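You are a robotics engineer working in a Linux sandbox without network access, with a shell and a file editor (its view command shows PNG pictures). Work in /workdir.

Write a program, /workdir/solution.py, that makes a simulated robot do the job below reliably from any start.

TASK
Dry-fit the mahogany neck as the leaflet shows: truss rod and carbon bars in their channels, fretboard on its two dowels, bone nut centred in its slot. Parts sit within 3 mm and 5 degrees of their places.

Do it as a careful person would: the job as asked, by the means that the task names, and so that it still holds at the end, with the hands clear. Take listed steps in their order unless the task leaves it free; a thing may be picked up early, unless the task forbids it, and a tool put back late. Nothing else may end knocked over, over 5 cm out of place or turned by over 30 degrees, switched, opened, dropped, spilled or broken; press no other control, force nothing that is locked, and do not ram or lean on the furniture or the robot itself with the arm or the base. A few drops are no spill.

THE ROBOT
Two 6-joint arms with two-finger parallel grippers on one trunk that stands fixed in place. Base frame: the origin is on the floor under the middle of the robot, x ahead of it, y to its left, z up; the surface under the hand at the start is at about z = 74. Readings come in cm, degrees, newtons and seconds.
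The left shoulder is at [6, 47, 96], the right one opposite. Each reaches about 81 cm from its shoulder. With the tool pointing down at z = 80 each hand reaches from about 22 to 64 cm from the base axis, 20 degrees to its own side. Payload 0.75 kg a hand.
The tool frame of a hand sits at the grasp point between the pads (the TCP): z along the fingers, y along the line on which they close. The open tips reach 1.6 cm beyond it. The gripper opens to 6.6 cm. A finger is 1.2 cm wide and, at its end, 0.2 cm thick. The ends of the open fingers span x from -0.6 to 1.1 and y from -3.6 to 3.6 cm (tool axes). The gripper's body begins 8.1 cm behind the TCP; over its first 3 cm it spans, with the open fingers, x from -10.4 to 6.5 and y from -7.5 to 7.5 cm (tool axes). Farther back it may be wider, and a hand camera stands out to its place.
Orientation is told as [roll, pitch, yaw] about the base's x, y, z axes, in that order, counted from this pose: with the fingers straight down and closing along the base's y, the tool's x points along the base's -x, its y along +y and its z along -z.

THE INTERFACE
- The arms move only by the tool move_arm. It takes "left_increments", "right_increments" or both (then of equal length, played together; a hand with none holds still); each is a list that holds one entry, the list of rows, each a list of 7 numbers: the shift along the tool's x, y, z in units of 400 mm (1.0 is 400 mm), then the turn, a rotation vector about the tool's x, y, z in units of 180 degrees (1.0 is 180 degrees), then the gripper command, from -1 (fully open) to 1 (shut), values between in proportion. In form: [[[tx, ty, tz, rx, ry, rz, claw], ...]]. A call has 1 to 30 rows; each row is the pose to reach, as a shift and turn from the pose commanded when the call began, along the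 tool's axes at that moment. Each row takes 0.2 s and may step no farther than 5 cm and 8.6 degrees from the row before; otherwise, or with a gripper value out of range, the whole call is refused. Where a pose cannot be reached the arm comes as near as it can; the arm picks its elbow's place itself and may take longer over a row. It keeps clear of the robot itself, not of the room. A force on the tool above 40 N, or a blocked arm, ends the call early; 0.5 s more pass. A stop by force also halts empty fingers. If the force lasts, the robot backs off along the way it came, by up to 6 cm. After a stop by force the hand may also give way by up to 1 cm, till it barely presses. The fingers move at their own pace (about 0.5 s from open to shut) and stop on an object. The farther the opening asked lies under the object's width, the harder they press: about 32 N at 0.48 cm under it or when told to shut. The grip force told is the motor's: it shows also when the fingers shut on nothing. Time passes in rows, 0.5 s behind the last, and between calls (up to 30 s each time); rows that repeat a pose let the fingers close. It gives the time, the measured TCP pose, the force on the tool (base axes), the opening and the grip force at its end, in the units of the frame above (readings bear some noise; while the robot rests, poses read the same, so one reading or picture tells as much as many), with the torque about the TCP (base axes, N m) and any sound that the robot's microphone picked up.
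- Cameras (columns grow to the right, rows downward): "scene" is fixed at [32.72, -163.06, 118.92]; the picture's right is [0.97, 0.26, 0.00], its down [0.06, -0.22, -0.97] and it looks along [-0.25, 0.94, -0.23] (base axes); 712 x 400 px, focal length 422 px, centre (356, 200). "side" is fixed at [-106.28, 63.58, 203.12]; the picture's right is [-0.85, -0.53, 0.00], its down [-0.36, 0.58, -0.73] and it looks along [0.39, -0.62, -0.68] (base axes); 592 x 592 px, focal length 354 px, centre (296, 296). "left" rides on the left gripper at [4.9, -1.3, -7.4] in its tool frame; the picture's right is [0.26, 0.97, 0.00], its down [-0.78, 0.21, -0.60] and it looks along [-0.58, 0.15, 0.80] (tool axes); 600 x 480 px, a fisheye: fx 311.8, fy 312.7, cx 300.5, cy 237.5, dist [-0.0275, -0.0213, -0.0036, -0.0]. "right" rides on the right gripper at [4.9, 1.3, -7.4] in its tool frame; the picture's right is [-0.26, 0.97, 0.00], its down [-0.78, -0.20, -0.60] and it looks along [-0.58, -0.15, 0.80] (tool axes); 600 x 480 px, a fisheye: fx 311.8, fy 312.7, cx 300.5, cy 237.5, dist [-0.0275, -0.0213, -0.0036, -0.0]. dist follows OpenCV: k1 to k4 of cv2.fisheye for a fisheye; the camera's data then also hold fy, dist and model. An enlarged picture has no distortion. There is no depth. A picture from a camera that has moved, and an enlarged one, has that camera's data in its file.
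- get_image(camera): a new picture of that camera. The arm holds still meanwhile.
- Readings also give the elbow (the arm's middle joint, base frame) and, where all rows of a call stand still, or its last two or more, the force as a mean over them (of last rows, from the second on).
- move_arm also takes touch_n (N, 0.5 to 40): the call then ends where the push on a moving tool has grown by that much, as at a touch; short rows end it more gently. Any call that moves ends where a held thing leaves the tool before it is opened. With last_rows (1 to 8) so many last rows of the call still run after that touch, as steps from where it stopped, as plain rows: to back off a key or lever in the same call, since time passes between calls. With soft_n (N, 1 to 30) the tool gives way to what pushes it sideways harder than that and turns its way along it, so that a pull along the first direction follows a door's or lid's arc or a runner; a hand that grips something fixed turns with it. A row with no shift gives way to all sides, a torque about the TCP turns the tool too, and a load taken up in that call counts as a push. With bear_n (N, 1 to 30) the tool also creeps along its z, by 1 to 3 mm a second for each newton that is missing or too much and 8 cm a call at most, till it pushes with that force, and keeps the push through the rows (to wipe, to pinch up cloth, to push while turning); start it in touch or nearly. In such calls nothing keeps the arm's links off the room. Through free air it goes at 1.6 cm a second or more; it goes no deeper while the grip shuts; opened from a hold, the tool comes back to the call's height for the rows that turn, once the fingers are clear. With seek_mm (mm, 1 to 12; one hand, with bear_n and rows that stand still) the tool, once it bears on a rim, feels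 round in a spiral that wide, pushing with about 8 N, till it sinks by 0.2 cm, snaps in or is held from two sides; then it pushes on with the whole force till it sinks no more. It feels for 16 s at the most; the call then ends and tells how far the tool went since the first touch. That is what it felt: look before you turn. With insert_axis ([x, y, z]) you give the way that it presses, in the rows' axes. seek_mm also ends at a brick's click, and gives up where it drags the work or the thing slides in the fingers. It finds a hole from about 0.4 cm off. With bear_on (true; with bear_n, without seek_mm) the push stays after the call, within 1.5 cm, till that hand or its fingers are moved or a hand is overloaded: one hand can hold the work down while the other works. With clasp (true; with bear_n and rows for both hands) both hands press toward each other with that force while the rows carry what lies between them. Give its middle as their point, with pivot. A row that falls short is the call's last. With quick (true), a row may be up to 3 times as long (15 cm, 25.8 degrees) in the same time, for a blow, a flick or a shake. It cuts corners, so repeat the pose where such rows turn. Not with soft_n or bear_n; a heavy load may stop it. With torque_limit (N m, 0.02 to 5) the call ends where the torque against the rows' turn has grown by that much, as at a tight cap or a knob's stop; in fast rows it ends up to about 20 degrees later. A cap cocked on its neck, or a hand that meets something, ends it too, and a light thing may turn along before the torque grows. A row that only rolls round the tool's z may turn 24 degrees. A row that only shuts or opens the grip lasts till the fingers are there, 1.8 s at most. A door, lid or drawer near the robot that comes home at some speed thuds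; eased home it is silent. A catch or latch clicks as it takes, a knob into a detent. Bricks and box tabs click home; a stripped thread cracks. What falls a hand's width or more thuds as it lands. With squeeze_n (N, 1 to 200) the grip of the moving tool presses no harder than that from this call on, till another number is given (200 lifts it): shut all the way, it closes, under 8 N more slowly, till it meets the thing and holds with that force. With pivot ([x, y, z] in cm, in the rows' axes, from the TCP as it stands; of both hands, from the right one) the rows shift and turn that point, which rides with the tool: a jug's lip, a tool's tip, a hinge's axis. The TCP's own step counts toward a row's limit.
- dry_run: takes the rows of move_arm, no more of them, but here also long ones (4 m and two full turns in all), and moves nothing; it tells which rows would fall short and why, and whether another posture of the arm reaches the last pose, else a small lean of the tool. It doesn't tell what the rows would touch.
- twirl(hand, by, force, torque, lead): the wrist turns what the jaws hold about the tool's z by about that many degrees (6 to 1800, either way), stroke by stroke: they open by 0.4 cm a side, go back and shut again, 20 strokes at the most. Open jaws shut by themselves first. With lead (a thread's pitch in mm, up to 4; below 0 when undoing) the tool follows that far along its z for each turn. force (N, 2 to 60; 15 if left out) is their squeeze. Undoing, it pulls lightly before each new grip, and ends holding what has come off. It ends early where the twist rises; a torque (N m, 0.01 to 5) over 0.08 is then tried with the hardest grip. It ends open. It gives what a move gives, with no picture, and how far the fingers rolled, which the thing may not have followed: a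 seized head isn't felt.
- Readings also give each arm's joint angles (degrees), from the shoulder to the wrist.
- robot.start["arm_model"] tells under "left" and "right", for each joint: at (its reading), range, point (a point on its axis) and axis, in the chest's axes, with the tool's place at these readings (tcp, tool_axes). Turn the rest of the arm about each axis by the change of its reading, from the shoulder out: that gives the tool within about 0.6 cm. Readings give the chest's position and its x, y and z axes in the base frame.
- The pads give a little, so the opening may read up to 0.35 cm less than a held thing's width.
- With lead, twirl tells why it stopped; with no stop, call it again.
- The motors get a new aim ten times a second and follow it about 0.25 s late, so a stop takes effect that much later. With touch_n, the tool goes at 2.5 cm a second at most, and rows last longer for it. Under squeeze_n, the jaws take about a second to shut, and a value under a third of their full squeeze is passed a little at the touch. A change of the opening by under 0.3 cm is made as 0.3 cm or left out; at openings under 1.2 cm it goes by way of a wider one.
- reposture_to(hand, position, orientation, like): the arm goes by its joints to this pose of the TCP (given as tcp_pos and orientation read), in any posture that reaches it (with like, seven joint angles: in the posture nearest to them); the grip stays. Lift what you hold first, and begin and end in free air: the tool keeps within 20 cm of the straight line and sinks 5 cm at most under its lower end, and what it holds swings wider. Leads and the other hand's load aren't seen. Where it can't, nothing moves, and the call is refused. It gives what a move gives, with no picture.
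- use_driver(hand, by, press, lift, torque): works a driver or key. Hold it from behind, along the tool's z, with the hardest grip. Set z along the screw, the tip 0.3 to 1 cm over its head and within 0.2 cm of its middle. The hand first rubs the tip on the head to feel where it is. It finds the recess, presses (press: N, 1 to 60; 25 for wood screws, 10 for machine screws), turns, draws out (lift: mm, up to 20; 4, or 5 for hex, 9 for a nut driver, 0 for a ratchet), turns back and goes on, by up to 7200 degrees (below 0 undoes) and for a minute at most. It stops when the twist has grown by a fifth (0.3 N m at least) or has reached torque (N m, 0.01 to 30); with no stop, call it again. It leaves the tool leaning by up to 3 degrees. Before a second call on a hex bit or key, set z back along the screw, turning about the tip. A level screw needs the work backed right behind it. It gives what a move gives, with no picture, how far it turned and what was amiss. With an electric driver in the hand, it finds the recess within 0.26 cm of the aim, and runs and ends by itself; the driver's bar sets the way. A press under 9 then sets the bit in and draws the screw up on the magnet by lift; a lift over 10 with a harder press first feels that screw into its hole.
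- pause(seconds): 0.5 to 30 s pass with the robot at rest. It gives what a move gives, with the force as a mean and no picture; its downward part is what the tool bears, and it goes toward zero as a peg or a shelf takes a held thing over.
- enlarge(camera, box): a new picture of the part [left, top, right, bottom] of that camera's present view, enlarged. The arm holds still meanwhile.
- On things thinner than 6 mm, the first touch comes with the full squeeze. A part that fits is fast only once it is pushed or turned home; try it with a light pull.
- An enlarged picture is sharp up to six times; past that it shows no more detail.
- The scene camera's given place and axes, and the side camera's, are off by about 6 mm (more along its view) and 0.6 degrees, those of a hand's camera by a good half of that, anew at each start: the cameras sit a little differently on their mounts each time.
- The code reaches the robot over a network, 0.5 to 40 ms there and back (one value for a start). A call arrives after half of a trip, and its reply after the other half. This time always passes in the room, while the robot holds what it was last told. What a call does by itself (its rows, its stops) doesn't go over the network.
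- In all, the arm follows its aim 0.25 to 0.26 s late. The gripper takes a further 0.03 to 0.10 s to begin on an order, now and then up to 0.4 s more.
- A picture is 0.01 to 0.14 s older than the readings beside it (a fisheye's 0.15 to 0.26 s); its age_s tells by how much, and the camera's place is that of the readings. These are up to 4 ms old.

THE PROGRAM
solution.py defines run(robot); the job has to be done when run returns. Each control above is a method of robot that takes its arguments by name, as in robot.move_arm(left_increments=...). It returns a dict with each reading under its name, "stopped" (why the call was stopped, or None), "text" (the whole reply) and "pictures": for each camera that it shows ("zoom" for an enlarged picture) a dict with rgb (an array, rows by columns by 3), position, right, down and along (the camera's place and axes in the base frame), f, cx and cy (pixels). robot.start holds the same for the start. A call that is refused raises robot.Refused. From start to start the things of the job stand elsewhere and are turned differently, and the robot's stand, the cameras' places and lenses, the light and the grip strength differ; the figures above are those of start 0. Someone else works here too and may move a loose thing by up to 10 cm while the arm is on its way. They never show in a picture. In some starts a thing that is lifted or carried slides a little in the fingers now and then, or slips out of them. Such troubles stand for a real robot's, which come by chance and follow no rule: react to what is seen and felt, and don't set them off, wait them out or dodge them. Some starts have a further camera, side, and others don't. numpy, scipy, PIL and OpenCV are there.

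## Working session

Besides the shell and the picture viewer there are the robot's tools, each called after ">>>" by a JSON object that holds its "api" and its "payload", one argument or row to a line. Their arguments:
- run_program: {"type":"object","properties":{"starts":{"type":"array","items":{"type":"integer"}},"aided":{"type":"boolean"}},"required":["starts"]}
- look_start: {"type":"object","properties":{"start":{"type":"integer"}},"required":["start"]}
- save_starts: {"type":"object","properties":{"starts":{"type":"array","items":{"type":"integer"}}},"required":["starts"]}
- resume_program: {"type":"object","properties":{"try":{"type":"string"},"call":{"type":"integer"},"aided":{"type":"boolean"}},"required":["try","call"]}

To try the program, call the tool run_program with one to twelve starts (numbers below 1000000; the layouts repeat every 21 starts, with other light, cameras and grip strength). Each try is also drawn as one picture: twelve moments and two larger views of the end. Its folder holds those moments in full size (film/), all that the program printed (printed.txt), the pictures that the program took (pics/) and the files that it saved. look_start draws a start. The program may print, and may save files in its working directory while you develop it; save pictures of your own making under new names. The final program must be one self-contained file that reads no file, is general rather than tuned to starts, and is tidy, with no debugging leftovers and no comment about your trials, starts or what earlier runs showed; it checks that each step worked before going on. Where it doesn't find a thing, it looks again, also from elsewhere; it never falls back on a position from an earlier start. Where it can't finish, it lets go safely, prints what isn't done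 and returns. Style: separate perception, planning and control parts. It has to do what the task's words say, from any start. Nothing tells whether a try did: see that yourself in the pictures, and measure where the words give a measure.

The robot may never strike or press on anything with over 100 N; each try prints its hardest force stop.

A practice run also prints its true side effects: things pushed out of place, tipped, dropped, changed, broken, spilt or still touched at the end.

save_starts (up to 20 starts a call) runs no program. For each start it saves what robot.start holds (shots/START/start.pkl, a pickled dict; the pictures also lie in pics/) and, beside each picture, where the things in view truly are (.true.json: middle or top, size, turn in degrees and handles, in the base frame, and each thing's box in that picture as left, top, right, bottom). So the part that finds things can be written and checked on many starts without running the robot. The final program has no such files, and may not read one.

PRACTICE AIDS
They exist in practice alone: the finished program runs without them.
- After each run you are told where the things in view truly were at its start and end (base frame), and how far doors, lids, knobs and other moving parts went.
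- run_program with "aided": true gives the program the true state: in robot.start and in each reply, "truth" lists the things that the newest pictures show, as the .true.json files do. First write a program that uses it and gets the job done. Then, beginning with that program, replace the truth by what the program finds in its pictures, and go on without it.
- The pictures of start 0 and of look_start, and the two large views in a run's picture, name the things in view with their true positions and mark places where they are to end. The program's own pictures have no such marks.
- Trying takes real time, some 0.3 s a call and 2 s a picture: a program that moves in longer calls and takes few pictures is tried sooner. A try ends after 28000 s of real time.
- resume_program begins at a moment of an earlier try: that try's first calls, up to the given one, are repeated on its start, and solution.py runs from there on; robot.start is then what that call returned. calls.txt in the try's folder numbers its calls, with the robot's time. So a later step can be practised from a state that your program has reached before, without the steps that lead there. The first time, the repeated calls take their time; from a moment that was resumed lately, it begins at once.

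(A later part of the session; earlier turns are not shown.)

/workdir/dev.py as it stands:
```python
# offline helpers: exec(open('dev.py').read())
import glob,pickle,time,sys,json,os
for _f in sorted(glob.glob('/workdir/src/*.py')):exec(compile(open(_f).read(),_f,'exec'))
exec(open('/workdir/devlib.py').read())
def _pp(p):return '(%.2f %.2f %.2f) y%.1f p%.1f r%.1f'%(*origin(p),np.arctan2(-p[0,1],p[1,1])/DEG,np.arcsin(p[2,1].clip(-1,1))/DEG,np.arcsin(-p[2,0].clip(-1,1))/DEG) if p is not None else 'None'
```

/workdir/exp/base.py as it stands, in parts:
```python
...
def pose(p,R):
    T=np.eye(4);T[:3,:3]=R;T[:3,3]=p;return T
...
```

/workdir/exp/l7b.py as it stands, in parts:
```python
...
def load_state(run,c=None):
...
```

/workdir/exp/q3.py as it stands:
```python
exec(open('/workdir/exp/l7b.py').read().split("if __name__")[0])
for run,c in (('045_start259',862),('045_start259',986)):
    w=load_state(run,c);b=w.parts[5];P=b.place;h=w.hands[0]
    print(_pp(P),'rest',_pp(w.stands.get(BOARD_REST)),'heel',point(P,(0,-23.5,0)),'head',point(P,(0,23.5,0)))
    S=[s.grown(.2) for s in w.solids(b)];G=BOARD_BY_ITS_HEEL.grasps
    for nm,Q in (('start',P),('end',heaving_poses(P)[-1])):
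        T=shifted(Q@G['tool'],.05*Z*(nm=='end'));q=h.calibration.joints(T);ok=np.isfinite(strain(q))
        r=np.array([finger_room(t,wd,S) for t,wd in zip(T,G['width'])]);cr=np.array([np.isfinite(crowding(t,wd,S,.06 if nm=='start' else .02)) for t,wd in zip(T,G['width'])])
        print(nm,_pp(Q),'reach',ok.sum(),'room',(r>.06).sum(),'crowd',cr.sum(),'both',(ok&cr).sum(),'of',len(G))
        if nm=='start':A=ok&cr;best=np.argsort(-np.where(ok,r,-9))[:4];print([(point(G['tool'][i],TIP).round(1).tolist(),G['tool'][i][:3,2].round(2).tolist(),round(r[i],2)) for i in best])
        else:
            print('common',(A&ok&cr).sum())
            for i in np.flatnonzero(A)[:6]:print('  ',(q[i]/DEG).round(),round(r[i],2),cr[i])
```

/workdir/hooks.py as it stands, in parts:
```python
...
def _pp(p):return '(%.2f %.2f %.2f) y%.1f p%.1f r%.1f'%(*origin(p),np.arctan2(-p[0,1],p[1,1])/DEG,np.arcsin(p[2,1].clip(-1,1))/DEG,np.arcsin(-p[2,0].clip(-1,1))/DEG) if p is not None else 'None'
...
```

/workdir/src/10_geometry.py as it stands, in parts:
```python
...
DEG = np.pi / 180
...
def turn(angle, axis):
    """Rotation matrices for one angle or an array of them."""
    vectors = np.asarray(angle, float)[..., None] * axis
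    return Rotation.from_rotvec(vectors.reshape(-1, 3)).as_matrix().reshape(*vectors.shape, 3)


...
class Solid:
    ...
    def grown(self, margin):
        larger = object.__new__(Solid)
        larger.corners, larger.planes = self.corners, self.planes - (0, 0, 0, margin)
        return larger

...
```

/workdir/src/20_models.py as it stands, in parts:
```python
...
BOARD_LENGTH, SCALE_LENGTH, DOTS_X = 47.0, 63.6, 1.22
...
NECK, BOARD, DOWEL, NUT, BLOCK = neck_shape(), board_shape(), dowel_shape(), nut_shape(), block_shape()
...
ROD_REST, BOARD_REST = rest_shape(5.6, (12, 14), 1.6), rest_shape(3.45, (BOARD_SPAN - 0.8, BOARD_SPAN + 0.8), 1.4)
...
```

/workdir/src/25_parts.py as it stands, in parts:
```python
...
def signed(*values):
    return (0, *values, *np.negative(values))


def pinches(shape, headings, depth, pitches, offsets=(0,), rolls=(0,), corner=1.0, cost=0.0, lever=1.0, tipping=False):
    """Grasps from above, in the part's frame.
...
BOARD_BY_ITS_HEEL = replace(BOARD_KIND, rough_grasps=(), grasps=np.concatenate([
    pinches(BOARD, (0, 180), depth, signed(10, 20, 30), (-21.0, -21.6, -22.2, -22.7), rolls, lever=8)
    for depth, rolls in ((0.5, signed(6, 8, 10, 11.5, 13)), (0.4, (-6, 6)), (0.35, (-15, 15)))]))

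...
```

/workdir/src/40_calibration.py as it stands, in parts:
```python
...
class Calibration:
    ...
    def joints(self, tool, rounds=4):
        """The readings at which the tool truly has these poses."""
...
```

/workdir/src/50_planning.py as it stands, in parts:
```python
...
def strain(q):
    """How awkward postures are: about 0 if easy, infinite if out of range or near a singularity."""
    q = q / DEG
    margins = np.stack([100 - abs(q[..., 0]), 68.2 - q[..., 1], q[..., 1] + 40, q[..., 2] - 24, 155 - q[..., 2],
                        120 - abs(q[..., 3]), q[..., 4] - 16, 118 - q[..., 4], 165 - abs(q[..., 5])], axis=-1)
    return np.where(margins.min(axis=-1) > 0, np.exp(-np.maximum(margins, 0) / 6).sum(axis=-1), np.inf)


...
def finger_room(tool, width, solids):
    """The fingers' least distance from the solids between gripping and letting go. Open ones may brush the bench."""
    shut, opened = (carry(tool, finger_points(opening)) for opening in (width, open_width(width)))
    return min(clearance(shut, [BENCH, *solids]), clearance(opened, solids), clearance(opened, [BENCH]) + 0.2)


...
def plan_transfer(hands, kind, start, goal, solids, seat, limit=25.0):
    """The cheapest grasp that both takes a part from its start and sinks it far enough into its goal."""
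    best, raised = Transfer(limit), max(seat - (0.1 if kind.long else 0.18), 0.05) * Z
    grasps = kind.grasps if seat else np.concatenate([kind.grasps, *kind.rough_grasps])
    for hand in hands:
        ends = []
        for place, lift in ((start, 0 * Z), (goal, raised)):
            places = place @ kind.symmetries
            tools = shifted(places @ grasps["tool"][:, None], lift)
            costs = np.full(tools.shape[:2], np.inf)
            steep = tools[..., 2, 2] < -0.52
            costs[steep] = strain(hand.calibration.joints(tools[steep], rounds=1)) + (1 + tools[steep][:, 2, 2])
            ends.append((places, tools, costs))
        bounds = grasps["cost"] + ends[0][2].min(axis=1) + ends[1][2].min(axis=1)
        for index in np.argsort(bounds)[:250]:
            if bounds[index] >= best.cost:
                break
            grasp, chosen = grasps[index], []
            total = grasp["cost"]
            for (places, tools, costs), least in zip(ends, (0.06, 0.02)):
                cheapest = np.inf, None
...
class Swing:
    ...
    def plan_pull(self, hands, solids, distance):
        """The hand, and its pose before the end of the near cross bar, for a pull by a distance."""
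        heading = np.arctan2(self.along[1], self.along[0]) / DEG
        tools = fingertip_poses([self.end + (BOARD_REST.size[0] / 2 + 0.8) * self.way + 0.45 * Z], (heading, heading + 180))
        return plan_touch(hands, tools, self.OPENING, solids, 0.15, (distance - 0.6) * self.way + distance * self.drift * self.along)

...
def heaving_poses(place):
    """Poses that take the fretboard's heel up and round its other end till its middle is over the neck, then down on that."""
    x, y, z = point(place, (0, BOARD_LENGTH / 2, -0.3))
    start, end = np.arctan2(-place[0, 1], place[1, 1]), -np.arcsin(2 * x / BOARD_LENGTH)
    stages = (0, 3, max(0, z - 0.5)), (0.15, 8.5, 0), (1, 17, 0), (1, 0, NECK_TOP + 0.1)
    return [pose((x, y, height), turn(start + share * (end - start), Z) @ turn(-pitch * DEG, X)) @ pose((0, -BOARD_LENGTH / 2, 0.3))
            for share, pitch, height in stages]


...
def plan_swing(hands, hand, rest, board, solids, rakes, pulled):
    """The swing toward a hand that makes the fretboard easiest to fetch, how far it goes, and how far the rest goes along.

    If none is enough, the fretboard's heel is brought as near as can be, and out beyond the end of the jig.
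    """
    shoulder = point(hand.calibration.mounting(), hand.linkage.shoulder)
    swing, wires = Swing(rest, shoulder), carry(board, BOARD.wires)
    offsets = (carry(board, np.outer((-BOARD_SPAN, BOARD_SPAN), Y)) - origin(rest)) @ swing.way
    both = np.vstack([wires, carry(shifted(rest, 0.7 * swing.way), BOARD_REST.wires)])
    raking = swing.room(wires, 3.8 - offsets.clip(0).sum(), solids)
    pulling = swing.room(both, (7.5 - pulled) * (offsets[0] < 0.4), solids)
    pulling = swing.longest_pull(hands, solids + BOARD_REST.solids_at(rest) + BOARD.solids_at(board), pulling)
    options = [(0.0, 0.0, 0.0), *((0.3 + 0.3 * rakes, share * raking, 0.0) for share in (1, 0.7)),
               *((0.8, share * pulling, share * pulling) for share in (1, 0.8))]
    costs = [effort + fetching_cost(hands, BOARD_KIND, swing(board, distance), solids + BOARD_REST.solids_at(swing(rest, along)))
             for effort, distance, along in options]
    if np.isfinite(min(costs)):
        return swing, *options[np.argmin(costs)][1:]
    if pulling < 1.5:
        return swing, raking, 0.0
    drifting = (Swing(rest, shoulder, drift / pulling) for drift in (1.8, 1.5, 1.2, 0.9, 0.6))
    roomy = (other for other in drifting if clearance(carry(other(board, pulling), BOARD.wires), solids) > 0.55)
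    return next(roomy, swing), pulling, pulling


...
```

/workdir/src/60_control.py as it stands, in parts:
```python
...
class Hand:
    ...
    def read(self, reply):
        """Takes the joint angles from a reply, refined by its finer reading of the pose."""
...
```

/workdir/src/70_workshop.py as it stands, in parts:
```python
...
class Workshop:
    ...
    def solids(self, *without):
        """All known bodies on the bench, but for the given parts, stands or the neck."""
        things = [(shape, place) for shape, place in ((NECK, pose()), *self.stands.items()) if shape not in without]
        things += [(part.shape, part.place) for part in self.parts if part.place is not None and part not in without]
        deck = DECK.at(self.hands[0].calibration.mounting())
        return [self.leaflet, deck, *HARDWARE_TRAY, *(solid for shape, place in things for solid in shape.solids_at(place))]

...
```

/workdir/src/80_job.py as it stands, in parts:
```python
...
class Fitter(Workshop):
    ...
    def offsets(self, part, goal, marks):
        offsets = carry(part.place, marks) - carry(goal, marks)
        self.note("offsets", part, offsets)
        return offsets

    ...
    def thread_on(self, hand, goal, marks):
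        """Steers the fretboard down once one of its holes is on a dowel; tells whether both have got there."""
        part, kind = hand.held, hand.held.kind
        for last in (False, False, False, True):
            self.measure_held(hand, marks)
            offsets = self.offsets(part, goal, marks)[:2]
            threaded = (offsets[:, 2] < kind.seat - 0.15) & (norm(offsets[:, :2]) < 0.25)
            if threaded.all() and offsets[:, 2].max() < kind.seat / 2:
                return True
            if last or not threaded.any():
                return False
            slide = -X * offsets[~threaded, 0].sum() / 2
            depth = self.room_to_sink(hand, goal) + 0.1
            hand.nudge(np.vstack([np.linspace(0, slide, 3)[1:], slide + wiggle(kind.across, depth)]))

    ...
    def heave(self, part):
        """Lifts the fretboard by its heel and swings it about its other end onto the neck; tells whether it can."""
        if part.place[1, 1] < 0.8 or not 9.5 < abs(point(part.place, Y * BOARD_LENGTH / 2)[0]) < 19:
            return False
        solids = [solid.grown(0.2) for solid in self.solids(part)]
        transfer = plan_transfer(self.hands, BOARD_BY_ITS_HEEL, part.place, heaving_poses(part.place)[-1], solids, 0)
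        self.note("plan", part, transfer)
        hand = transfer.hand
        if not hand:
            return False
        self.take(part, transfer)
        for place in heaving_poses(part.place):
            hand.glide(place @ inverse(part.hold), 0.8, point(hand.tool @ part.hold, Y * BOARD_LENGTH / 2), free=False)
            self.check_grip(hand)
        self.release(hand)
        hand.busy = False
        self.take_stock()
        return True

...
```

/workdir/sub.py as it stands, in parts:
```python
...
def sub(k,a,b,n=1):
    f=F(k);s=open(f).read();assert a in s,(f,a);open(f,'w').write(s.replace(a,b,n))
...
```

```bash
cd /workdir; rm -f resume.txt; ls runs/045_start232 runs/045_start232/film; cat src/20_models.py | sed -n 95,200p
```

```text
runs/045_start232:
calls.txt
dbg
film
film.png
out.txt
pics
printed.txt
solution.py

runs/045_start232/film:
00_0s.png
01_54s.png
02_170s.png
03_273s.png
04_431s.png
05_658s.png
06_1019s.png
07_1254s.png
08_1546s.png
09_1906s.png
10_2599s.png
11_2888s.png

    @property
    def size(self):
        return np.ptp(self.corners, axis=0)

    @cached_property
    def wires(self):
        return np.vstack([solid.wires(min(0.7, self.size.max() / 8)) for solid in self.solids])

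    def solids_at(self, place):
        return [solid.at(place) for solid in self.solids]


NECK_TOP, HEAD_TOP, JIG_TOP, CLAMP_TOP = 3.1, 2.34, 0.89, 2.03
HEEL, NUT_SLOT = -32.05, (14.96, 15.59)
NECK_OUTLINE = ((2.9, HEEL), (2.15, 16.35))
HEAD_OUTLINE = ((2.2, 16.35), (2.34, 17.14), (3.715, 19.88), (3.15, 30.3), (1.5, 32.05))
ROD_CHANNEL_END, POCKET_END = 11.02, -28.76
BAR_CHANNEL_X, BAR_CHANNEL_Y = 1.15, (-26.65, 9.52)
DOWEL_HOLES = ((1.25, -29.21), (1.25, 13.15))
TUNER_HOLES = tuple(itertools.product((-2.01, 2.01), (21.375, 25.2, 29.03)))
CLAMPS = (((2.835, 4.275), (-27.08, -23.06)), ((2.28, 3.735), (7.92, 11.93)), ((-4.275, -2.835), (-27.08, -23.06)),
          ((-3.735, -2.28), (7.92, 11.93)), ((-2.19, 2.19), (-33.41, HEEL)), ((-1.5, 1.5), (32.07, 33.8)))
BENCH_X, BENCH_Y = (-23.5, 40.0), (-39.0, 36.0)


def neck_shape():
    jig = box((-5, 5), (-34.04, 34.04), (0, JIG_TOP))
    solids = [jig, slab(NECK_OUTLINE, (JIG_TOP, NECK_TOP)), slab(HEAD_OUTLINE[1:], (JIG_TOP, HEAD_TOP))]
    solids += [box(xs, ys, (JIG_TOP, CLAMP_TOP)) for xs, ys in CLAMPS]
    rim = NECK_TOP - 0.02
    half = [line((*NECK_OUTLINE[0], rim), (*NECK_OUTLINE[1], rim), -X, LIGHT),
            line((0.525, HEEL, rim), (0.525, POCKET_END, rim), X, LIGHT),
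            line((0.335, POCKET_END, rim), (0.335, ROD_CHANNEL_END, rim), X, LIGHT),
            line((0.525, HEEL, rim), (2.9, HEEL, rim), Y, ANY),
            rectangle((BAR_CHANNEL_X - 0.295, BAR_CHANNEL_X + 0.295), BAR_CHANNEL_Y, rim, DARK)]
    half += [line((*a, HEAD_TOP), (*b, HEAD_TOP), -X, LIGHT) for a, b in zip(HEAD_OUTLINE[1:3], HEAD_OUTLINE[2:4])]
    edges = [mirrored(np.concatenate(half)), silhouette(jig, DARK),
             line((-0.335, ROD_CHANNEL_END, rim), (0.335, ROD_CHANNEL_END, rim), Y, LIGHT)]
    edges += [line((-2, y, rim), (2, y, rim), side * Y, LIGHT) for y, side in zip((*NUT_SLOT, 16.35), (-1, 1, -1))]
    edges += [rectangle(xs, ys, CLAMP_TOP - 0.02, LIGHT) for xs, ys in CLAMPS]
    edges += [ring((*hole, rim), 0.32, DARK) for hole in DOWEL_HOLES]
    edges += [ring((*hole, HEAD_TOP), 0.49, DARK) for hole in TUNER_HOLES]
    return Shape(solids, np.concatenate(edges), fuzz=0.001)


def plain_shape(solid, contrast, marks):
    return Shape([solid], silhouette(solid, contrast), [(UPRIGHT, marks)])


def rod_shape(width, height):
    """Only the blue sleeve has edges to go by: the metal ends mirror what is around them."""
    sleeve, x, z = (-16.75, 20.0), width / 2, height / 2
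    body, brass = stick(width, sleeve, height, 0.1), cylinder(0.45, (-21.4, -18.4), Y)
    ends = [stick(width, ys, height, 0.1) for ys in ((-18.4, sleeve[0]), (sleeve[1], 21.4))]
    edges = silhouette(body, BLUE)
    edges = [edges[abs(edges["tangent"] @ Y) > 0.9]]
    for y, inward in zip(sleeve, (Y, -Y)):
        edges.append(line((0.03 - x, y, z), (x - 0.03, y, z), inward, BLUE, (Z, 0 * Z)))
        edges.append(mirrored(line((x, y, 0.05 - z), (x, y, z - 0.05), inward, BLUE, (X, 0 * X))))
    marks = np.vstack([streak(AZURE, *sleeve, 0.9), probes(BROWN, 0.2, [0], np.linspace(-21, -18.8, 8))])
    return Shape([body, *ends, brass], np.concatenate(edges), [(UPRIGHT, marks)], tint=BLUE)


BOARD_LENGTH, SCALE_LENGTH, DOTS_X = 47.0, 63.6, 1.22
BOARD_Y = NUT_SLOT[0] - BOARD_LENGTH / 2


def board_half_width(y):
    return np.interp(y, (-BOARD_LENGTH / 2, BOARD_LENGTH / 2), (2.9, 2.15))


def board_shape():
    body = slab([(board_half_width(y), y) for y in (-BOARD_LENGTH / 2, BOARD_LENGTH / 2)], (-0.3, 0.3))
    frets = BOARD_LENGTH / 2 - SCALE_LENGTH * (1 - 2 ** (-np.arange(23) / 12))
    fields = (frets[:-1] + frets[1:]) / 2
    dots = fields[[2, 4, 6, 8, 11, 14, 16, 18]]
    edges = [silhouette(body, ANY), ring((0.22, fields[11], 0.3), 0.29, DARK)]
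    edges += [ring((x, y - BOARD_Y, 0.3), 0.35, DARK) for x, y in DOWEL_HOLES]
    edges += [ring((DOTS_X, y, 0.3), 0.29, DARK) for y in dots]
    for y, side in itertools.product(frets[1:], (-1, 1)):
        edges.append(line((-2, y + side * 0.045, 0.3), (2, y + side * 0.045, 0.3), -side * Y, DARK))
    marks = [probes(BLACK, 1.3, [DOTS_X], dots, [0.3]), probes(BLACK, -1.3, [DOTS_X], [*(dots - 1), *(dots + 1)], [0.3])]
    return Shape([body], np.concatenate(edges), [(UPRIGHT, np.vstack(marks))])


def rest_shape(half_width, spans, top):
    """Two cross bars on a low spine."""
    bars = [box((-half_width, half_width), ys, (0, top)) for ys in (spans, np.negative(spans))]
    across, middle = np.linspace(-half_width + 0.4, half_width - 0.4, 20), np.mean(spans)
    along = np.linspace(2 - middle, middle - 2, 12)
    marks = [probes(BROWN, 1, across, (-middle, middle), [1.2]),
             probes(BROWN, -1, across, np.outer((-1, 1), (middle - 2, middle + 2)).ravel(), [1.2]),
             probes(BROWN, 0.6, (-0.8, 0.8), along, [0.6]), probes(BROWN, -0.6, (-1.6, 1.6), along, [0.6])]
    solids = [*bars, box((-1.1, 1.1), (-middle, middle), (0, 0.65))]
    return Shape(solids, np.concatenate([silhouette(solid, -BLUE) for solid in solids]), [(UPRIGHT, np.vstack(marks))])


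def block_shape():
    inner, outer = np.linspace(-4, 4, 9), (-5.3, 5.3)
    marks = [probes(BROWN, 1, inner, inner, [0.6]), probes(BROWN, -0.5, inner, outer, [0.6]),
             probes(BROWN, -0.5, outer, inner, [0.6])]
    return plain_shape(box((-4.5, 4.5), (-4.5, 4.5), (-1, 1)), -BLUE, np.vstack(marks))


def dowel_shape():
```

View /workdir/runs/045_start232/film.png

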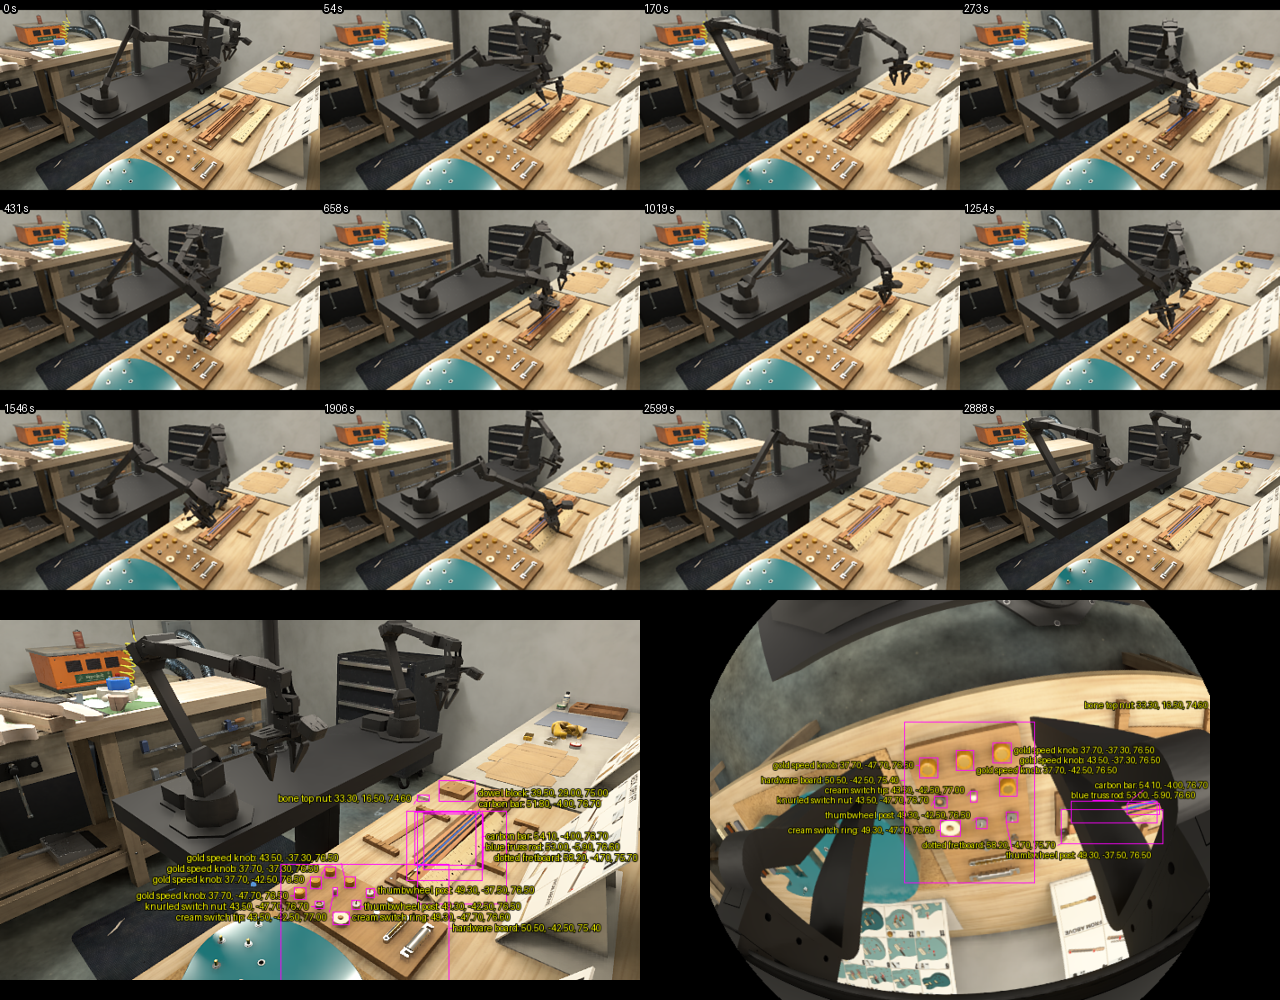

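```bash
cd /workdir; cp -r src src_bak_047; cat sub.py; cat > /tmp/e1.py <<'EOF'
from sub import *
sub('80',"if threaded.all() and offsets[:, 2].max() < kind.seat / 2:","if threaded.all() and (last or offsets[:, 2].max() < kind.seat / 2):")
sub('50','''    """The cheapest grasp that both takes a part from its start and sinks it far enough into its goal."""
''','''    """The cheapest grasp that both takes a part from its start and sinks it far enough into its goal.

    A stretched arm lands at uneven heights, which would knock the fretboard's ends on the dowels.
    """
''')
sub('50','''        for place, lift in ((start, 0 * Z), (goal, raised)):''','''        for place, lift, care in ((start, 0 * Z, 0), (goal, raised, 5 * (kind is BOARD_KIND and seat > 0))):''')
sub('50','''            costs[steep] = strain(hand.calibration.joints(tools[steep], rounds=1)) + (1 + tools[steep][:, 2, 2])
''','''            q = hand.calibration.joints(tools[steep], rounds=1)
            costs[steep] = strain(q) + (1 + tools[steep][:, 2, 2]) + care * np.exp(2 - q[:, 2] / (12 * DEG))
''')
EOF
export OPENBLAS_NUM_THREADS=1; PYTHONPATH=. python3 /tmp/e1.py; python3 exp/q3.py; grep -v '  look' runs/045_start259/out.txt | grep -E 'fretboard|Setb' | grep -v cand | cut -c1-200 | head -40
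```

```text
import glob
def F(k):return glob.glob(f'/workdir/src/{k}*')[0] if k[0].isdigit() else '/workdir/'+k
def sub(k,a,b,n=1):
    f=F(k);s=open(f).read();assert a in s,(f,a);open(f,'w').write(s.replace(a,b,n))
def cut(k,a,b,new):
    "replace from marker a up to (not including) marker b; b=None -> end"
    f=F(k);s=open(f).read();i=s.index(a);j=len(s) if b is None else s.index(b,i+1);open(f,'w').write(s[:i]+new+s[j:])
def add(k,new):open(F(k),'a').write(new)
(11.72 -14.11 1.69) y-14.1 p-0.0 r0.0 rest (10.42 -14.35 0.00) y-1.6 p0.0 r-0.0 heel [  5.987 -36.905   1.695] head [17.446  8.677  1.681]
start (11.72 -14.11 1.69) y-14.1 p-0.0 r0.0 reach 57 room 393 crowd 377 both 2 of 840
[([-0.0, -22.2, -0.6], [0.19, 0.34, -0.92], np.float64(0.12)), ([-0.0, -22.2, -0.7], [0.21, 0.34, -0.92], np.float64(0.12)), ([0.0, -22.7, -0.9], [0.22, 0.0, -0.97], np.float64(0.11)), ([-0.0, -22.4, -0.7], [0.2, 0.17, -0.97], np.float64(0.1))]
end (0.00 -7.07 3.50) y-47.9 p0.0 r-0.0 reach 638 room 840 crowd 840 both 638 of 840
common 0
   [ 20.  28. 110. -22.  41. 176.] 0.72 True
   [ 17.  24. 117. -16.  27. 169.] 0.52 True
(10.98 -13.92 1.63) y-15.7 p0.1 r1.9 rest (10.42 -14.35 0.00) y-1.6 p0.0 r-0.0 heel [  4.623 -36.546   1.606] head [17.343  8.7    1.648]
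start (10.98 -13.92 1.63) y-15.7 p0.1 r1.9 reach 121 room 120 crowd 118 both 0 of 840
[([0.0, -22.7, -0.8], [0.2, 0.0, -0.98], np.float64(-0.13)), ([0.0, -22.7, -0.8], [0.2, -0.0, -0.98], np.float64(-0.13)), ([-0.0, -23.0, -0.8], [0.22, -0.17, -0.96], np.float64(-0.15)), ([0.0, -22.7, -0.9], [0.22, 0.0, -0.97], np.float64(-0.16))]
end (-0.00 -7.17 3.50) y-47.5 p0.0 r-0.0 reach 641 room 838 crowd 840 both 641 of 840
common 0
[ 31 c135 339s] found fretboard (11.91 -13.23 1.64) y3.8 p0.0 r1.6
[216 c729 1669s] measure fretboard sup 0.89/375 x 0.93/207 (10.41 -14.35 1.83) y-1.6 p0.1 r1.2 d [-0.06 0.4 0.19][0.1 -0.4 0.9] w 3.00 T[10.5 -14.4 1.7] y-2 t0
[219 c744 1687s] measure fretboard sup 0.22/186 x 0.21/92 (9.52 -14.26 2.46) y-9.3 p0.2 r1.2 d [0.56 -0.02 0.63][0 0 -1.8] w 6.57 T[11.7 -14.1 1.7] y-14 t0
Setback: the fretboard is not where it should be.
[239 c853 1857s] found fretboard (11.72 -14.11 1.69) y-14.1 p-0.0 r0.0
[245 c862 1894s] plan fretboard NONE
[266 c976 2069s] found fretboard (10.98 -13.92 1.63) y-15.7 p0.1 r1.9
[272 c986 2107s] plan fretboard NONE
[273 c986 2107s] plan fretboard NONE
Setback: the fretboard is out of reach.
[293 c1089 2274s] found fretboard (10.99 -13.90 1.69) y-15.7 p-0.0 r0.0
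[299 c1098 2334s] plan fretboard NONE
[300 c1098 2334s] plan fretboard NONE
Setback: the fretboard is out of reach.
[320 c1203 2486s] found fretboard (10.98 -13.90 1.73) y-15.7 p-0.0 r0.7
[326 c1212 2527s] plan fretboard NONE
[327 c1212 2527s] plan fretboard NONE
Setback: the fretboard is out of reach.
[347 c1319 2687s] found fretboard (11.02 -13.91 1.69) y-15.7 p0.0 r2.3
[353 c1329 2732s] plan fretboard NONE
[354 c1329 2732s] plan fretboard NONE
Setback: the fretboard is out of reach.
Not fitted: fretboard, nut.
```

```bash
cd /workdir; grep -n "HARDWARE_TRAY =" -A3 src/20_models.py; grep -n "^DECK" -A2 src/20_models.py; for r in 044_start238 045_start280 045_start301 044_start217; do echo $r; grep -v '  look' runs/$r/out.txt | grep -E 'fretboard|Setb' | grep -v cand | cut -c1-200 | head -9; done
cat > exp/q4.py <<'EOF'
exec(open('/workdir/exp/l7b.py').read().split("if __name__")[0])
w=load_state('045_start259',862);b=w.parts[5];h=w.hands[0]
def table(G,grow,yaws=(-11,-14,-16.5),lim=165):
    S=[s.grown(grow) for s in w.solids(b)]
    for yaw in yaws:
      print('yaw',yaw)
      for hy in (-36.4,-36.8,-37.2,-37.6):
        o=[]
        for hx in (4.6,5.1,5.6,6.1,6.6,7.1):
            P=pose((hx,hy,1.7),turn(yaw*DEG,Z))@pose((0,23.5,0))
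            T=P@G['tool'];q=h.calibration.joints(T,rounds=1);ok=np.flatnonzero(np.isfinite(strain(q)))
            q2=h.calibration.joints(heaving_poses(P)[-1]@G['tool'][ok],rounds=1) if len(ok) else np.zeros((0,6));j6=abs(q2[:,5])/DEG;q2[:,5]=0
            ok=ok[np.isfinite(strain(q2))&(j6<lim)]
            r=[finger_room(T[i],G['width'][i],S) for i in ok[::max(1,len(ok)//60)]]
            o+=['%4d/%5.2f'%(len(ok),max(r,default=-9)+grow)]
        print('  ',hy,*o)
if __name__=='__main__':
    table(BOARD_BY_ITS_HEEL.grasps,0,(-14,))
    G=np.concatenate([pinches(BOARD,(0,180),d,signed(5,10,15,20,25,30),(-21.0,-21.6,-22.1,-22.5,-22.8,-23.1),r,lever=8) for d,r in ((.5,signed(6,8,10,11.5,13)),(.4,signed(6,12,14)),(.33,(-15.5,15.5)))])
    table(G,0,lim=171)
EOF
export OPENBLAS_NUM_THREADS=1; time python3 exp/q4.py
```

```text
226:HARDWARE_TRAY = [box((-20, 16), (-70, BENCH_Y[0]), (0, 2)), box((-20, 16), (-70, -40.5), (0, 4.5))]
227-
228-
229-def leaflet_solid(ends):
238:DECK = box((-30, 16.5), (-62, 62), (75, 84.5))
239-
240-# The gripper, in its tool frame. The fingers are given shut, the one on the side of +y.
044_start238
[ 26 c114 247s] found fretboard (11.92 -13.25 1.64) y3.8 p0.0 r1.6
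[210 c758 1367s] measure fretboard sup 0.97/334 x 1.00/189 (10.05 -14.41 1.74) y-2.4 p0.2 r0.3 d [-0.27 0.35 0.1][0.1 -1.3 0.8] w 3.00 T[10.1 -14.4 1.7] y-3 t0
[213 c774 1382s] measure fretboard sup 0.99/457 x 0.99/281 (8.94 -14.17 1.73) y-7.0 p-0.0 r1.4 d [0.09 0.14 -0.01][-0.1 1.1 0.3] w 6.55 T[8.8 -14.2 1.7] y-7 t0
[214 c774 1384s] plan fretboard NONE
[215 c774 1384s] plan fretboard NONE
Setback: the fretboard is out of reach.
[233 c870 1494s] found fretboard (8.89 -14.19 1.64) y-6.9 p0.0 r2.6
[239 c879 1519s] plan fretboard NONE
[240 c879 1519s] plan fretboard NONE
045_start280
[ 28 c123 288s] found fretboard (11.92 -13.25 1.64) y3.8 p-0.0 r1.3
Setback: the right hand has lost its part.
[217 c807 1772s] found fretboard (11.91 -13.29 1.71) y3.8 p-0.0 r0.0
Setback: the dowel is not seated.
[303 c1157 2430s] found fretboard (11.94 -13.32 1.66) y3.7 p0.1 r4.2
Setback: the right arm stopped: right hand out of reach, approached as far as the arm can.
[354 c1358 2808s] found fretboard (11.92 -13.22 1.67) y3.7 p0.0 r1.4
[372 c1405 2905s] measure fretboard sup 0.98/403 x 1.00/229 (10.29 -14.47 1.66) y-2.1 p0.0 r1.1 d [-0.18 0.27 -0.01][0 -0.4 0.5] w 2.98 T[10.3 -14.4 1.7] y-2 t0
[375 c1423 2927s] measure fretboard sup 1.00/440 x 1.00/255 (9.29 -14.19 1.72) y-6.5 p0.1 r1.1 d [0.33 0.16 0.06][0.1 0 1.2] w 6.55 T[9.3 -14.2 1.7] y-6 t0
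045_start301
[ 30 c128 305s] found fretboard (11.92 -13.24 1.65) y3.8 p-0.0 r1.2
[228 c807 1786s] measure fretboard sup 0.76/382 x 0.86/220 (10.39 -14.31 1.83) y-1.9 p0.1 r1.1 d [0.07 0.43 0.18][0.1 -0.1 1.3] w 2.99 T[10.5 -14.4 1.7] y-2 t0
[231 c826 1808s] measure fretboard sup 0.90/352 x 0.99/228 (10.64 -13.99 1.79) y-10.9 p0.1 r1.1 d [1.65 0.21 -0.04][0.1 0 -3.3] w 6.55 T[10.7 -14.1 1.7] y-11 t0
[234 c845 1833s] measure fretboard sup 0.85/281 x 0.98/146 (10.39 -14.00 1.74) y-12.4 p0.1 r1.1 d [0.14 -0.03 -0.06][-0.1 0 0.2] w 6.58 T[10.4 -14 1.7] y-12 t0
[235 c845 1840s] plan fretboard right cost 11.6 tip [-0.01 -22.36 -0.73] z [0.2 0.17 -0.97] y [0.98 0 0.2] q [-7 66 36 8 68 95] [9 26 115 -8 27 148] to (0.00 -8.79 3.50) y-41.0
[237 c849 1847s] measure fretboard sup 0.99/685 x 0.98/525 (10.33 -13.91 1.74) y-12.4 p0.2 r0.7 d [-0.06 0.09 0][0 -0.4 0] w 6.58 T[10.4 -14 1.7] y-12 t0
Setback: the right arm stopped: stopped in row 21 (right hand): the held thing left the tool; the commanded pose is now the measured one.
[260 c976 2043s] found fretboard (-1.07 -7.08 3.44) y-33.8 p-0.2 r0.3
[266 c985 2091s] plan fretboard right cost 1.7 tip [-0.01 0.47 -0.16] z [0.05 0.34 -0.94] y [1 0 0.05] q [21 53 60 10 52 141] [16 64 39 17 71 103] to (0.00 -8.54 3.40) y-0.0
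044_start217
[ 26 c112 248s] found fretboard (11.91 -13.24 1.65) y3.9 p0.0 r1.5
Setback: the right arm stopped: stopped in row 8 (right hand): the held thing left the tool; the commanded pose is now the measured one.
[180 c682 1250s] found fretboard (11.96 -13.27 1.56) y3.8 p0.1 r2.1
      land 8/-53Setback: the right arm would be stretched too far.
[272 c1058 1748s] found fretboard (11.97 -13.29 1.52) y3.8 p0.2 r2.8
[404 c1516 2518s] measure fretboard sup 0.98/359 x 1.00/209 (10.36 -14.53 1.84) y-2.5 p0.3 r-0.2 d [-0.01 0.28 0.32][-0.1 -3 0.6] w 2.98 T[10.4 -14.5 1.7] y-3 t0
[407 c1534 2540s] measure fretboard sup 0.99/439 x 0.99/256 (9.26 -14.31 1.73) y-7.0 p0.1 r1.1 d [0.2 0.1 -0.1][-0.1 1.3 0.8] w 6.57 T[9.2 -14.3 1.7] y-7 t0
[408 c1534 2541s] plan fretboard NONE
[409 c1534 2541s] plan fretboard NONE
yaw -14
   -36.4   91/ 0.09   55/ 0.09   26/-0.10   12/-0.11    4/-0.21    1/-0.21
   -36.8   93/ 0.40   54/ 0.40   26/ 0.25   12/ 0.10    4/ 0.03    0/-9.00
   -37.2   97/ 0.62   54/ 0.45   25/ 0.43   11/ 0.10    4/ 0.03    0/-9.00
   -37.6   97/ 0.66   55/ 0.46   24/ 0.27   11/ 0.11    4/ 0.04    0/-9.00
yaw -11
   -36.4  712/ 0.34  559/ 0.31  367/ 0.34  187/ 0.13   86/ 0.12   27/ 0.02
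   -36.8  701/ 0.67  560/ 0.34  367/ 0.34  182/ 0.34   80/ 0.12   24/ 0.03
   -37.2  700/ 0.66  545/ 0.34  358/ 0.34  171/ 0.34   76/ 0.12   20/ 0.03
   -37.6  700/ 0.67  540/ 0.45  349/ 0.34  162/ 0.31   73/ 0.13   20/ 0.03
yaw -14
   -36.4  484/ 0.35  318/ 0.31  188/ 0.29   86/ 0.19   38/ 0.09   32/ 0.12
   -36.8  484/ 0.66  328/ 0.45  194/ 0.42   85/ 0.34   34/ 0.12   28/ 0.02
   -37.2  485/ 0.45  328/ 0.45  199/ 0.36   87/ 0.34   29/ 0.12   24/ 0.03
   -37.6  487/ 0.46  331/ 0.46  193/ 0.34   80/ 0.34   28/ 0.13   19/ 0.03
yaw -16.5
   -36.4  250/ 0.33  191/ 0.14  214/ 0.15  232/ 0.14  134/ 0.12   77/ 0.12
   -36.8  243/ 0.54  183/ 0.49  192/ 0.34  223/ 0.34  124/ 0.34   68/ 0.12
   -37.2  239/ 0.60  171/ 0.45  177/ 0.34  209/ 0.34  115/ 0.13   59/ 0.12
   -37.6  242/ 0.63  167/ 0.46  165/ 0.34  199/ 0.34  102/ 0.14   49/ 0.12
real	0m9.136s
user	0m8.639s
sys	0m0.354s
```

```bash
cd /workdir; cat > /tmp/e2.py <<'EOF'
from sub import *
sub('25','''    pinches(BOARD, (0, 180), depth, signed(10, 20, 30), (-21.0, -21.6, -22.2, -22.7), rolls, lever=8)
    for depth, rolls in ((0.5, signed(6, 8, 10, 11.5, 13)), (0.4, (-6, 6)), (0.35, (-15, 15)))]))''','''    pinches(BOARD, (0, 180), depth, signed(5, 10, 15, 20, 25, 30), (-21.0, -21.7, -22.3, -22.7, -23.0), rolls, lever=8)
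    for depth, rolls in ((0.5, signed(6, 8, 10, 11.5, 13)), (0.4, (-14, -6, 6, 14)), (0.33, (-15.5, 15.5)))]))''')
sub('50','165 - abs(q[..., 5])','170 - abs(q[..., 5])')
sub('50','-np.arcsin(2 * x / BOARD_LENGTH)','-np.arcsin(2 * (x - np.sign(x)) / BOARD_LENGTH)')
sub('50','solids) > 0.55)','solids) > 0.35)')
sub('50','for drift in (1.8, 1.5, 1.2, 0.9, 0.6))','for drift in np.arange(2, 0.5, -0.1))')
sub('80','solids = [solid.grown(0.2) for solid in self.solids(part)]\n        transfer = plan_transfer(self.hands, BOARD_BY','solids = [solid.grown(0.15) for solid in self.solids(part)]\n        transfer = plan_transfer(self.hands, BOARD_BY')
EOF
export OPENBLAS_NUM_THREADS=1; PYTHONPATH=. python3 /tmp/e2.py
cat > exp/q5.py <<'EOF'
exec(open('/workdir/exp/l7b.py').read().split("if __name__")[0])
import time
w=load_state('045_start259',862);b=w.parts[5];h=w.hands[0]
S=[s.grown(.15) for s in w.solids(b)]
for yaw in (-7,-11,-14,-16.5):
  print('yaw',yaw)
  for hy in (-36.4,-36.8,-37.4):
    o=[]
    for hx in (4.6,5.1,5.6,6.1,6.6,7.1):
        P=pose((hx,hy,1.7),turn(yaw*DEG,Z))@pose((0,23.5,0));t0=time.time()
        t=plan_transfer(w.hands[:1],BOARD_BY_ITS_HEEL,P,heaving_poses(P)[-1],S,0)
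        o+=['%5.1f r%2.0f'%(t.cost,np.arcsin(abs(t.grasp['tool'][2,1]))/DEG if t.hand else 0)]
    print('  ',hy,*o,'%.1fs'%(time.time()-t0))
w=load_state('045_start259',700);b=w.parts[5];h=w.hands[0];print(_pp(b.place))
sw,d,p=plan_swing(w.hands,h,w.stands[BOARD_REST],b.place,w.solids(b,BOARD_REST),0,0);print(sw.drift*d,d,p,_pp(sw(b.place,d)),_pp(sw(w.stands[BOARD_REST],d)),_pp(w.stands[BOARD_REST]))
print(sw.plan_pull(w.hands,w.solids(),d)[0].side)
EOF
time python3 exp/q5.py
```

```text
yaw -7
   -36.4  10.6 r 8  10.9 r10  11.5 r12  12.2 r13  12.7 r14   inf r 0 0.0s
   -36.8  10.4 r 8  10.7 r10  11.2 r12  11.9 r13  12.5 r14   inf r 0 0.0s
   -37.4  10.0 r10  10.3 r10  10.9 r12  11.6 r13  12.1 r14   inf r 0 0.0s
yaw -11
   -36.4  10.6 r 8  11.1 r10  11.6 r12  12.4 r13  12.9 r13   inf r 0 0.1s
   -36.8  10.4 r 8  10.9 r10  11.4 r12  12.2 r13  12.8 r14   inf r 0 0.1s
   -37.4  10.2 r 8  10.6 r10  11.2 r12  12.0 r13  12.6 r14   inf r 0 0.1s
yaw -14
   -36.4  10.8 r 8  11.3 r10  12.2 r12   inf r 0   inf r 0   inf r 0 0.0s
   -36.8  10.5 r 8  11.0 r10  11.5 r10  12.3 r12  13.5 r14   inf r 0 0.0s
   -37.4  10.2 r 8  10.7 r10  11.3 r12  12.3 r12  13.2 r14   inf r 0 0.0s
yaw -16.5
   -36.4  11.0 r 6  12.6 r10   inf r 0   inf r 0   inf r 0   inf r 0 0.1s
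   -36.8  10.7 r 8  11.2 r 8  12.0 r12  12.6 r13  13.1 r14  13.5 r14 0.1s
   -37.4  10.3 r 8  11.0 r 8  11.7 r12  12.5 r13  13.0 r14  13.4 r14 0.1s
(11.91 -13.23 1.64) y3.8 p0.0 r1.6
1.6999999999999997 3.1000000000000005 3.1000000000000005 (10.48 -14.95 1.64) y-2.5 p0.0 r1.6 (10.48 -14.95 0.00) y-2.5 p0.0 r-0.0 (11.91 -13.23 0.00) y3.8 p0.0 r-0.0
right
real	0m10.764s
user	0m10.138s
sys	0m0.391s
```

```bash
cd /workdir; for r in 045_start280; do echo == $r; grep -v '  look' runs/$r/out.txt | awk '/plan dowel/{f=1} f' | grep -v -E 'cand|found|inspect' | cut -c1-330 | awk '/measure fretboard/{exit} {print}' | head -90; done
```

```text
== 045_start280
[170 c597 1421s] plan dowel right cost 0.4 tip [0 -0.17 0.33] z [0 -0.17 -0.98] y [1 0 0] q [33 40 89 -10 46 40] [3 54 57 -2 62 7] to (1.25 -29.21 2.80) y90.0
[174 c610 1437s] measure dowel sup 0.81/164 x 0.86/72 (-14.95 -6.30 1.06) y91.8 p0.5 r-0.1 d [-0.01 0.01 -0.01][0.5 0.1 0.1] w 2.86 T[-14.9 -6.3 0.9] y105 t0
      land 14/1 59/25 9/3      land 7/-15 15/-9 22/-12 24/-7 19/7 3/5
[175 c620 1448s] gripped 0.46 26N
[179 c632 1466s] measure dowel sup 0.77/74 x 0.64/36 (0.80 -29.39 4.78) y89.9 p0.1 r-1.2 d [0.01 0 0.02][0.3 -0.7 0.1] w 0.46 T[0.9 -29.4 4.7] y103 t2
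[180 c632 1466s] room 1.05
      land 25/-62 42/-27 3/-15
[184 c645 1482s] measure dowel sup 0.86/78 x 0.75/36 (1.15 -29.18 4.73) y90.0 p-1.0 r-0.1 d [0.02 0.01 0][0.1 -0.1 0] w 0.46 T[1.2 -29.2 4.7] y103 t1
      land 12/-53 20/16 25/-32 8/-2 12/-22 6/-9 8/-3 10/-10 12/-8 6/-5
[185 c654 1499s] hover [-0.02 0.04 0.25] [-0.06 0.04 0.25]
   sank 0N[0.04 0.02 -0.57]   sank 0N[0.06 0.03 -0.72]   sank 0N[0.08 0.04 -0.72]   sank 3N[0.08 0.02 -0.74]   sank 7N[0.06 0.04 -1]   sank 7N[0.07 0.05 -1.15]   sank 7N[0.05 0.03 -1.24]
[186 c663 1546s] inside 1.0
[190 c675 1568s] measure dowel sup 0.88/75 x 0.89/36 (1.31 -29.15 2.95) y90.9 p0.4 r0.0 d [0.06 0.06 0.15][0 0.4 0.9] w 1.57 T[1.3 -29.1 3] y104 t1
[191 c675 1568s] OFFSETS [0.05 0.06 0.15] [0.06 0.06 0.15]
[192 c675 1568s] plan dowel right cost 3.0 tip [0 -0.16 0.49] z [0 -0.77 -0.64] y [1 0 0] q [60 57 70 -72 36 101] [40 68 41 -21 24 27] to (1.25 13.15 2.80) y120.0
[196 c689 1588s] measure dowel sup 0.91/156 x 1.00/48 (-15.56 17.88 0.96) y109.2 p0.5 r-0.1 d [-0.07 -0.07 0.03][0 0.3 3] w 1.57 T[-15.4 17.9 0.9] y36 t0
      land 22/-33 104/75 10/8      land 17/4 20/4 5/2
[197 c696 1595s] gripped 0.00 20N
Setback: the right hand has lost its part.
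[228 c825 1833s] plan dowel right cost 2.4 tip [0 0.18 -0.38] z [0 -0.74 -0.67] y [1 0 0] q [56 57 68 -54 28 -99] [37 49 88 75 40 -112] to (-20.00 12.00 0.90) y180.0
[232 c837 1847s] measure dowel sup 0.94/188 x 0.93/68 (-14.58 18.25 0.37) y-159.2 p86.9 r3.1 d [0.03 0.03 0.1][-0.8 0.2 -0.4] w 1.66 T[-14.5 18.3 0.3] y21 t90
      land 21/11 25/12 10/6      land 7/7 3/-6 13/-1 8/3
[233 c845 1855s] gripped 0.46 25N
[237 c857 1876s] measure dowel sup 0.87/98 x 0.79/52 (-20.08 12.25 3.01) y179.6 p0.3 r0.0 d [-0.01 -0.03 -0.05][0.4 -0.2 0] w 0.46 T[-19.9 12.2 2.9] y257 t179
      land 22/-37 44/-4 31/-29 10/4
[238 c864 1886s] plan dowel right cost 2.8 tip [0 -0.16 0.49] z [0 -0.77 -0.64] y [1 0 0] q [37 48 89 77 41 -114] [40 68 42 -21 24 27] to (1.25 13.15 2.80) y120.0
[242 c876 1900s] measure dowel sup 0.96/210 x 0.92/72 (-19.96 12.07 1.03) y-174.2 p-0.6 r-0.3 d [0.04 0.07 0.13][0.5 0.3 5.8] w 3.36 T[-19.8 12.1 0.9] y256 t180
      land 22/-12 47/12 18/3 19/-9 17/-1 13/-13      land 7/9 4/-2
[243 c885 1909s] gripped 0.46 26N
[247 c897 1930s] measure dowel sup 0.96/119 x 0.95/38 (1.29 12.88 4.84) y120.1 p1.7 r0.6 d [0.03 -0.02 -0.05][-0.7 0.4 0.1] w 0.46 T[1.2 12.9 4.8] y191 t178
[248 c897 1930s] room 1.02
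      land 26/38 30/-160 12/-34 9/25
[252 c911 1951s] measure dowel sup 0.89/120 x 0.79/38 (1.21 13.32 4.53) y120.1 p-0.3 r-0.2 d [-0.01 0 -0.02][0.2 -0.1 0] w 0.46 T[1.2 13.4 4.5] y191 t179
      land 18/-33 8/2 7/-39 12/11 9/-2 14/14 5/17 20/-68 7/27 6/-11 3/7
[253 c921 1971s] hover [-0.03 0 0.13] [-0.03 -0.01 0.13]
   sank 0N[0.2 0.11 -0.42]   sank 0N[0.22 0.09 -0.52]   sank 0N[0.35 0.14 -0.61]   sank 0N[0.33 0.13 -0.62]   sank 3N[0.27 0.1 -0.65]   sank 7N[0.22 0.07 -0.77]   sank 7N[0.24 0.1 -0.81]   sank 12N[0.23 0.05 -0.85]   sank 19N[0.05 -0.11 -1.16]
[254 c932 2046s] inside 1.03
[258 c944 2068s] measure dowel sup 0.97/102 x 1.00/36 (1.25 13.11 3.11) y120.2 p2.3 r-0.0 d [0 -0.04 0.31][-1.1 2 0.2] w 1.57 T[1.2 13.1 3.1] y195 t178
[259 c944 2068s] OFFSETS [-0.03 -0.06 0.31] [0.03 -0.02 0.31]
      land 10/-51 23/16 5/16 21/-27 18/33 14/31 13/17 3/18 9/-17   sank 0N[0.11 0.2 -0.32]   sank 3N[-0.36 0.19 -1.18]
[264 c972 2124s] measure dowel sup 0.91/98 x 1.00/36 (1.26 13.16 3.12) y119.5 p3.0 r-1.2 d [0.01 0.01 0.32][-0.5 3.2 -0.5] w 1.99 T[1.3 13.2 3.1] y195 t177
[265 c972 2124s] OFFSETS [-0.04 0 0.32] [0.06 0.02 0.32]
      land 15/-75 60/3 18/-11 10/-22 4/-28 6/10   sank 0N[-0.08 0.2 -0.14]   sank 0N[-0.18 0.15 -0.61]
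[270 c997 2169s] measure dowel sup 0.91/88 x 1.00/36 (1.27 13.16 3.10) y118.9 p2.6 r-0.9 d [0.02 0.01 0.3][-0.5 2.7 -1.1] w 1.99 T[1.3 13.2 3.1] y195 t177
[271 c997 2169s] OFFSETS [-0.03 0 0.3] [0.06 0.02 0.3]
      land 9/-121 76/-73 36/42 28/37 23/34 9/8 21/-36 12/10 3/7   sank 0N[-0.04 0.27 -0.16]   sank 0N[-0.17 0.23 -0.61]   sank 0N[-0.2 0.27 -0.82]
[276 c1026 2225s] measure dowel sup 0.92/98 x 1.00/36 (1.26 13.17 3.13) y119.7 p3.0 r-1.4 d [0.01 0.02 0.33][-0.2 3.3 -0.4] w 1.99 T[1.3 13.2 3.1] y195 t177
[277 c1026 2225s] OFFSETS [-0.05 0.02 0.33] [0.06 0.03 0.32]
      land 14/-94 68/-36 3/10   sank 0N[-0.2 0.25 -0.44]   sank 0N[-0.2 0.34 -0.89]
[282 c1048 2268s] measure dowel sup 0.88/88 x 1.00/36 (1.27 13.15 3.09) y119.0 p2.7 r0.2 d [0.02 0 0.29][-1.5 2.2 -1] w 1.99 T[1.3 13.2 3.1] y195 t177
[283 c1048 2268s] OFFSETS [-0.02 -0.02 0.29] [0.05 0.02 0.29]
Setback: the dowel is not seated.
[317 c1188 2519s] measure dowel sup 0.95/98 x 1.00/38 (1.27 13.14 3.12) y119.0 p3.9 r1.6 d [0.02 -0.01 0.32][-3.3 2.6 -0.9] w 6.57 T[1.3 13.2 3.1] y195 t177
[318 c1188 2519s] OFFSETS [-0.03 -0.07 0.32] [0.06 0.04 0.32]
      land 10/-104 54/46 26/15 8/14 3/5   sank 0N[0 0.28 -0.1]   sank 3N[-0.32 0.25 -0.95]
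[323 c1213 2565s] measure dowel sup 0.90/99 x 1.00/36 (1.28 13.20 3.12) y120.6 p4.9 r-2.2 d [0.03 0.05 0.32][-0.5 5.3 0.5] w 1.99 T[1.3 13.2 3.1] y195 t174
[324 c1213 2565s] OFFSETS [-0.05 0.04 0.33] [0.12 0.06 0.32]
      land 21/-142 26/45 11/10 5/11   sank 0N[0.13 0.2 -0.01]   sank 3N[-0.29 0.29 -0.87]
[329 c1236 2610s] measure dowel sup 0.85/74 x 0.91/35 (1.29 13.19 3.09) y117.8 p5.3 r0.6 d [0.04 0.04 0.29][-3.1 4.4 -2.2] w 1.99 T[1.3 13.2 3.1] y194 t173
[330 c1236 2610s] OFFSETS [-0.03 -0.01 0.29] [0.11 0.09 0.28]
      land 24/-126 103/96 4/-15 5/-10   sank 0N[0.05 0.06 -0.24]   sank 3N[0.06 0.06 -0.26]   sank 7N[0.09 0.05 -0.25]   sank 12N[0.06 0.01 -0.23]   sank 19N[-0.11 -0.12 -0.57]
[332 c1250 2662s] HALT right  [2.7, 2.9, 17.9] ['right hand out of reach, approached as far as the arm can'] tip [1.42 13.21 4.15]
   sank 19N[-0.12 -0.13 -0.56]
[333 c1251 2664s] HALT right  [3.7, 3.6, 23.4] ['right hand out of reach, approached as far as the arm can'] tip [1.17 13.12 3.87]
   sank 27N[-0.37 -0.22 -0.84]
[334 c1252 2665s] HALT right  [2.2, 0.8, 23.9] ['right hand out of reach, approached as far as the arm can'] tip [1.15 13.12 3.82]
Setback: the right arm stopped: right hand out of reach, approached as far as the arm can.
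[368 c1390 2884s] measure dowel sup 0.96/76 x 1.00/36 (1.31 13.11 2.81) y42.4 p-8.7 r3.5 d [0.06 -0.04 0.01][-8.8 -3 2.2] w 6.55 T[1.2 13.2 2.8] y194 t176
[369 c1390 2884s] OFFSETS [0.11 -0.18 0.03] [0.01 0.1 0]
      land 6/-72 28/-50 15/2 39/38 1/-3
```

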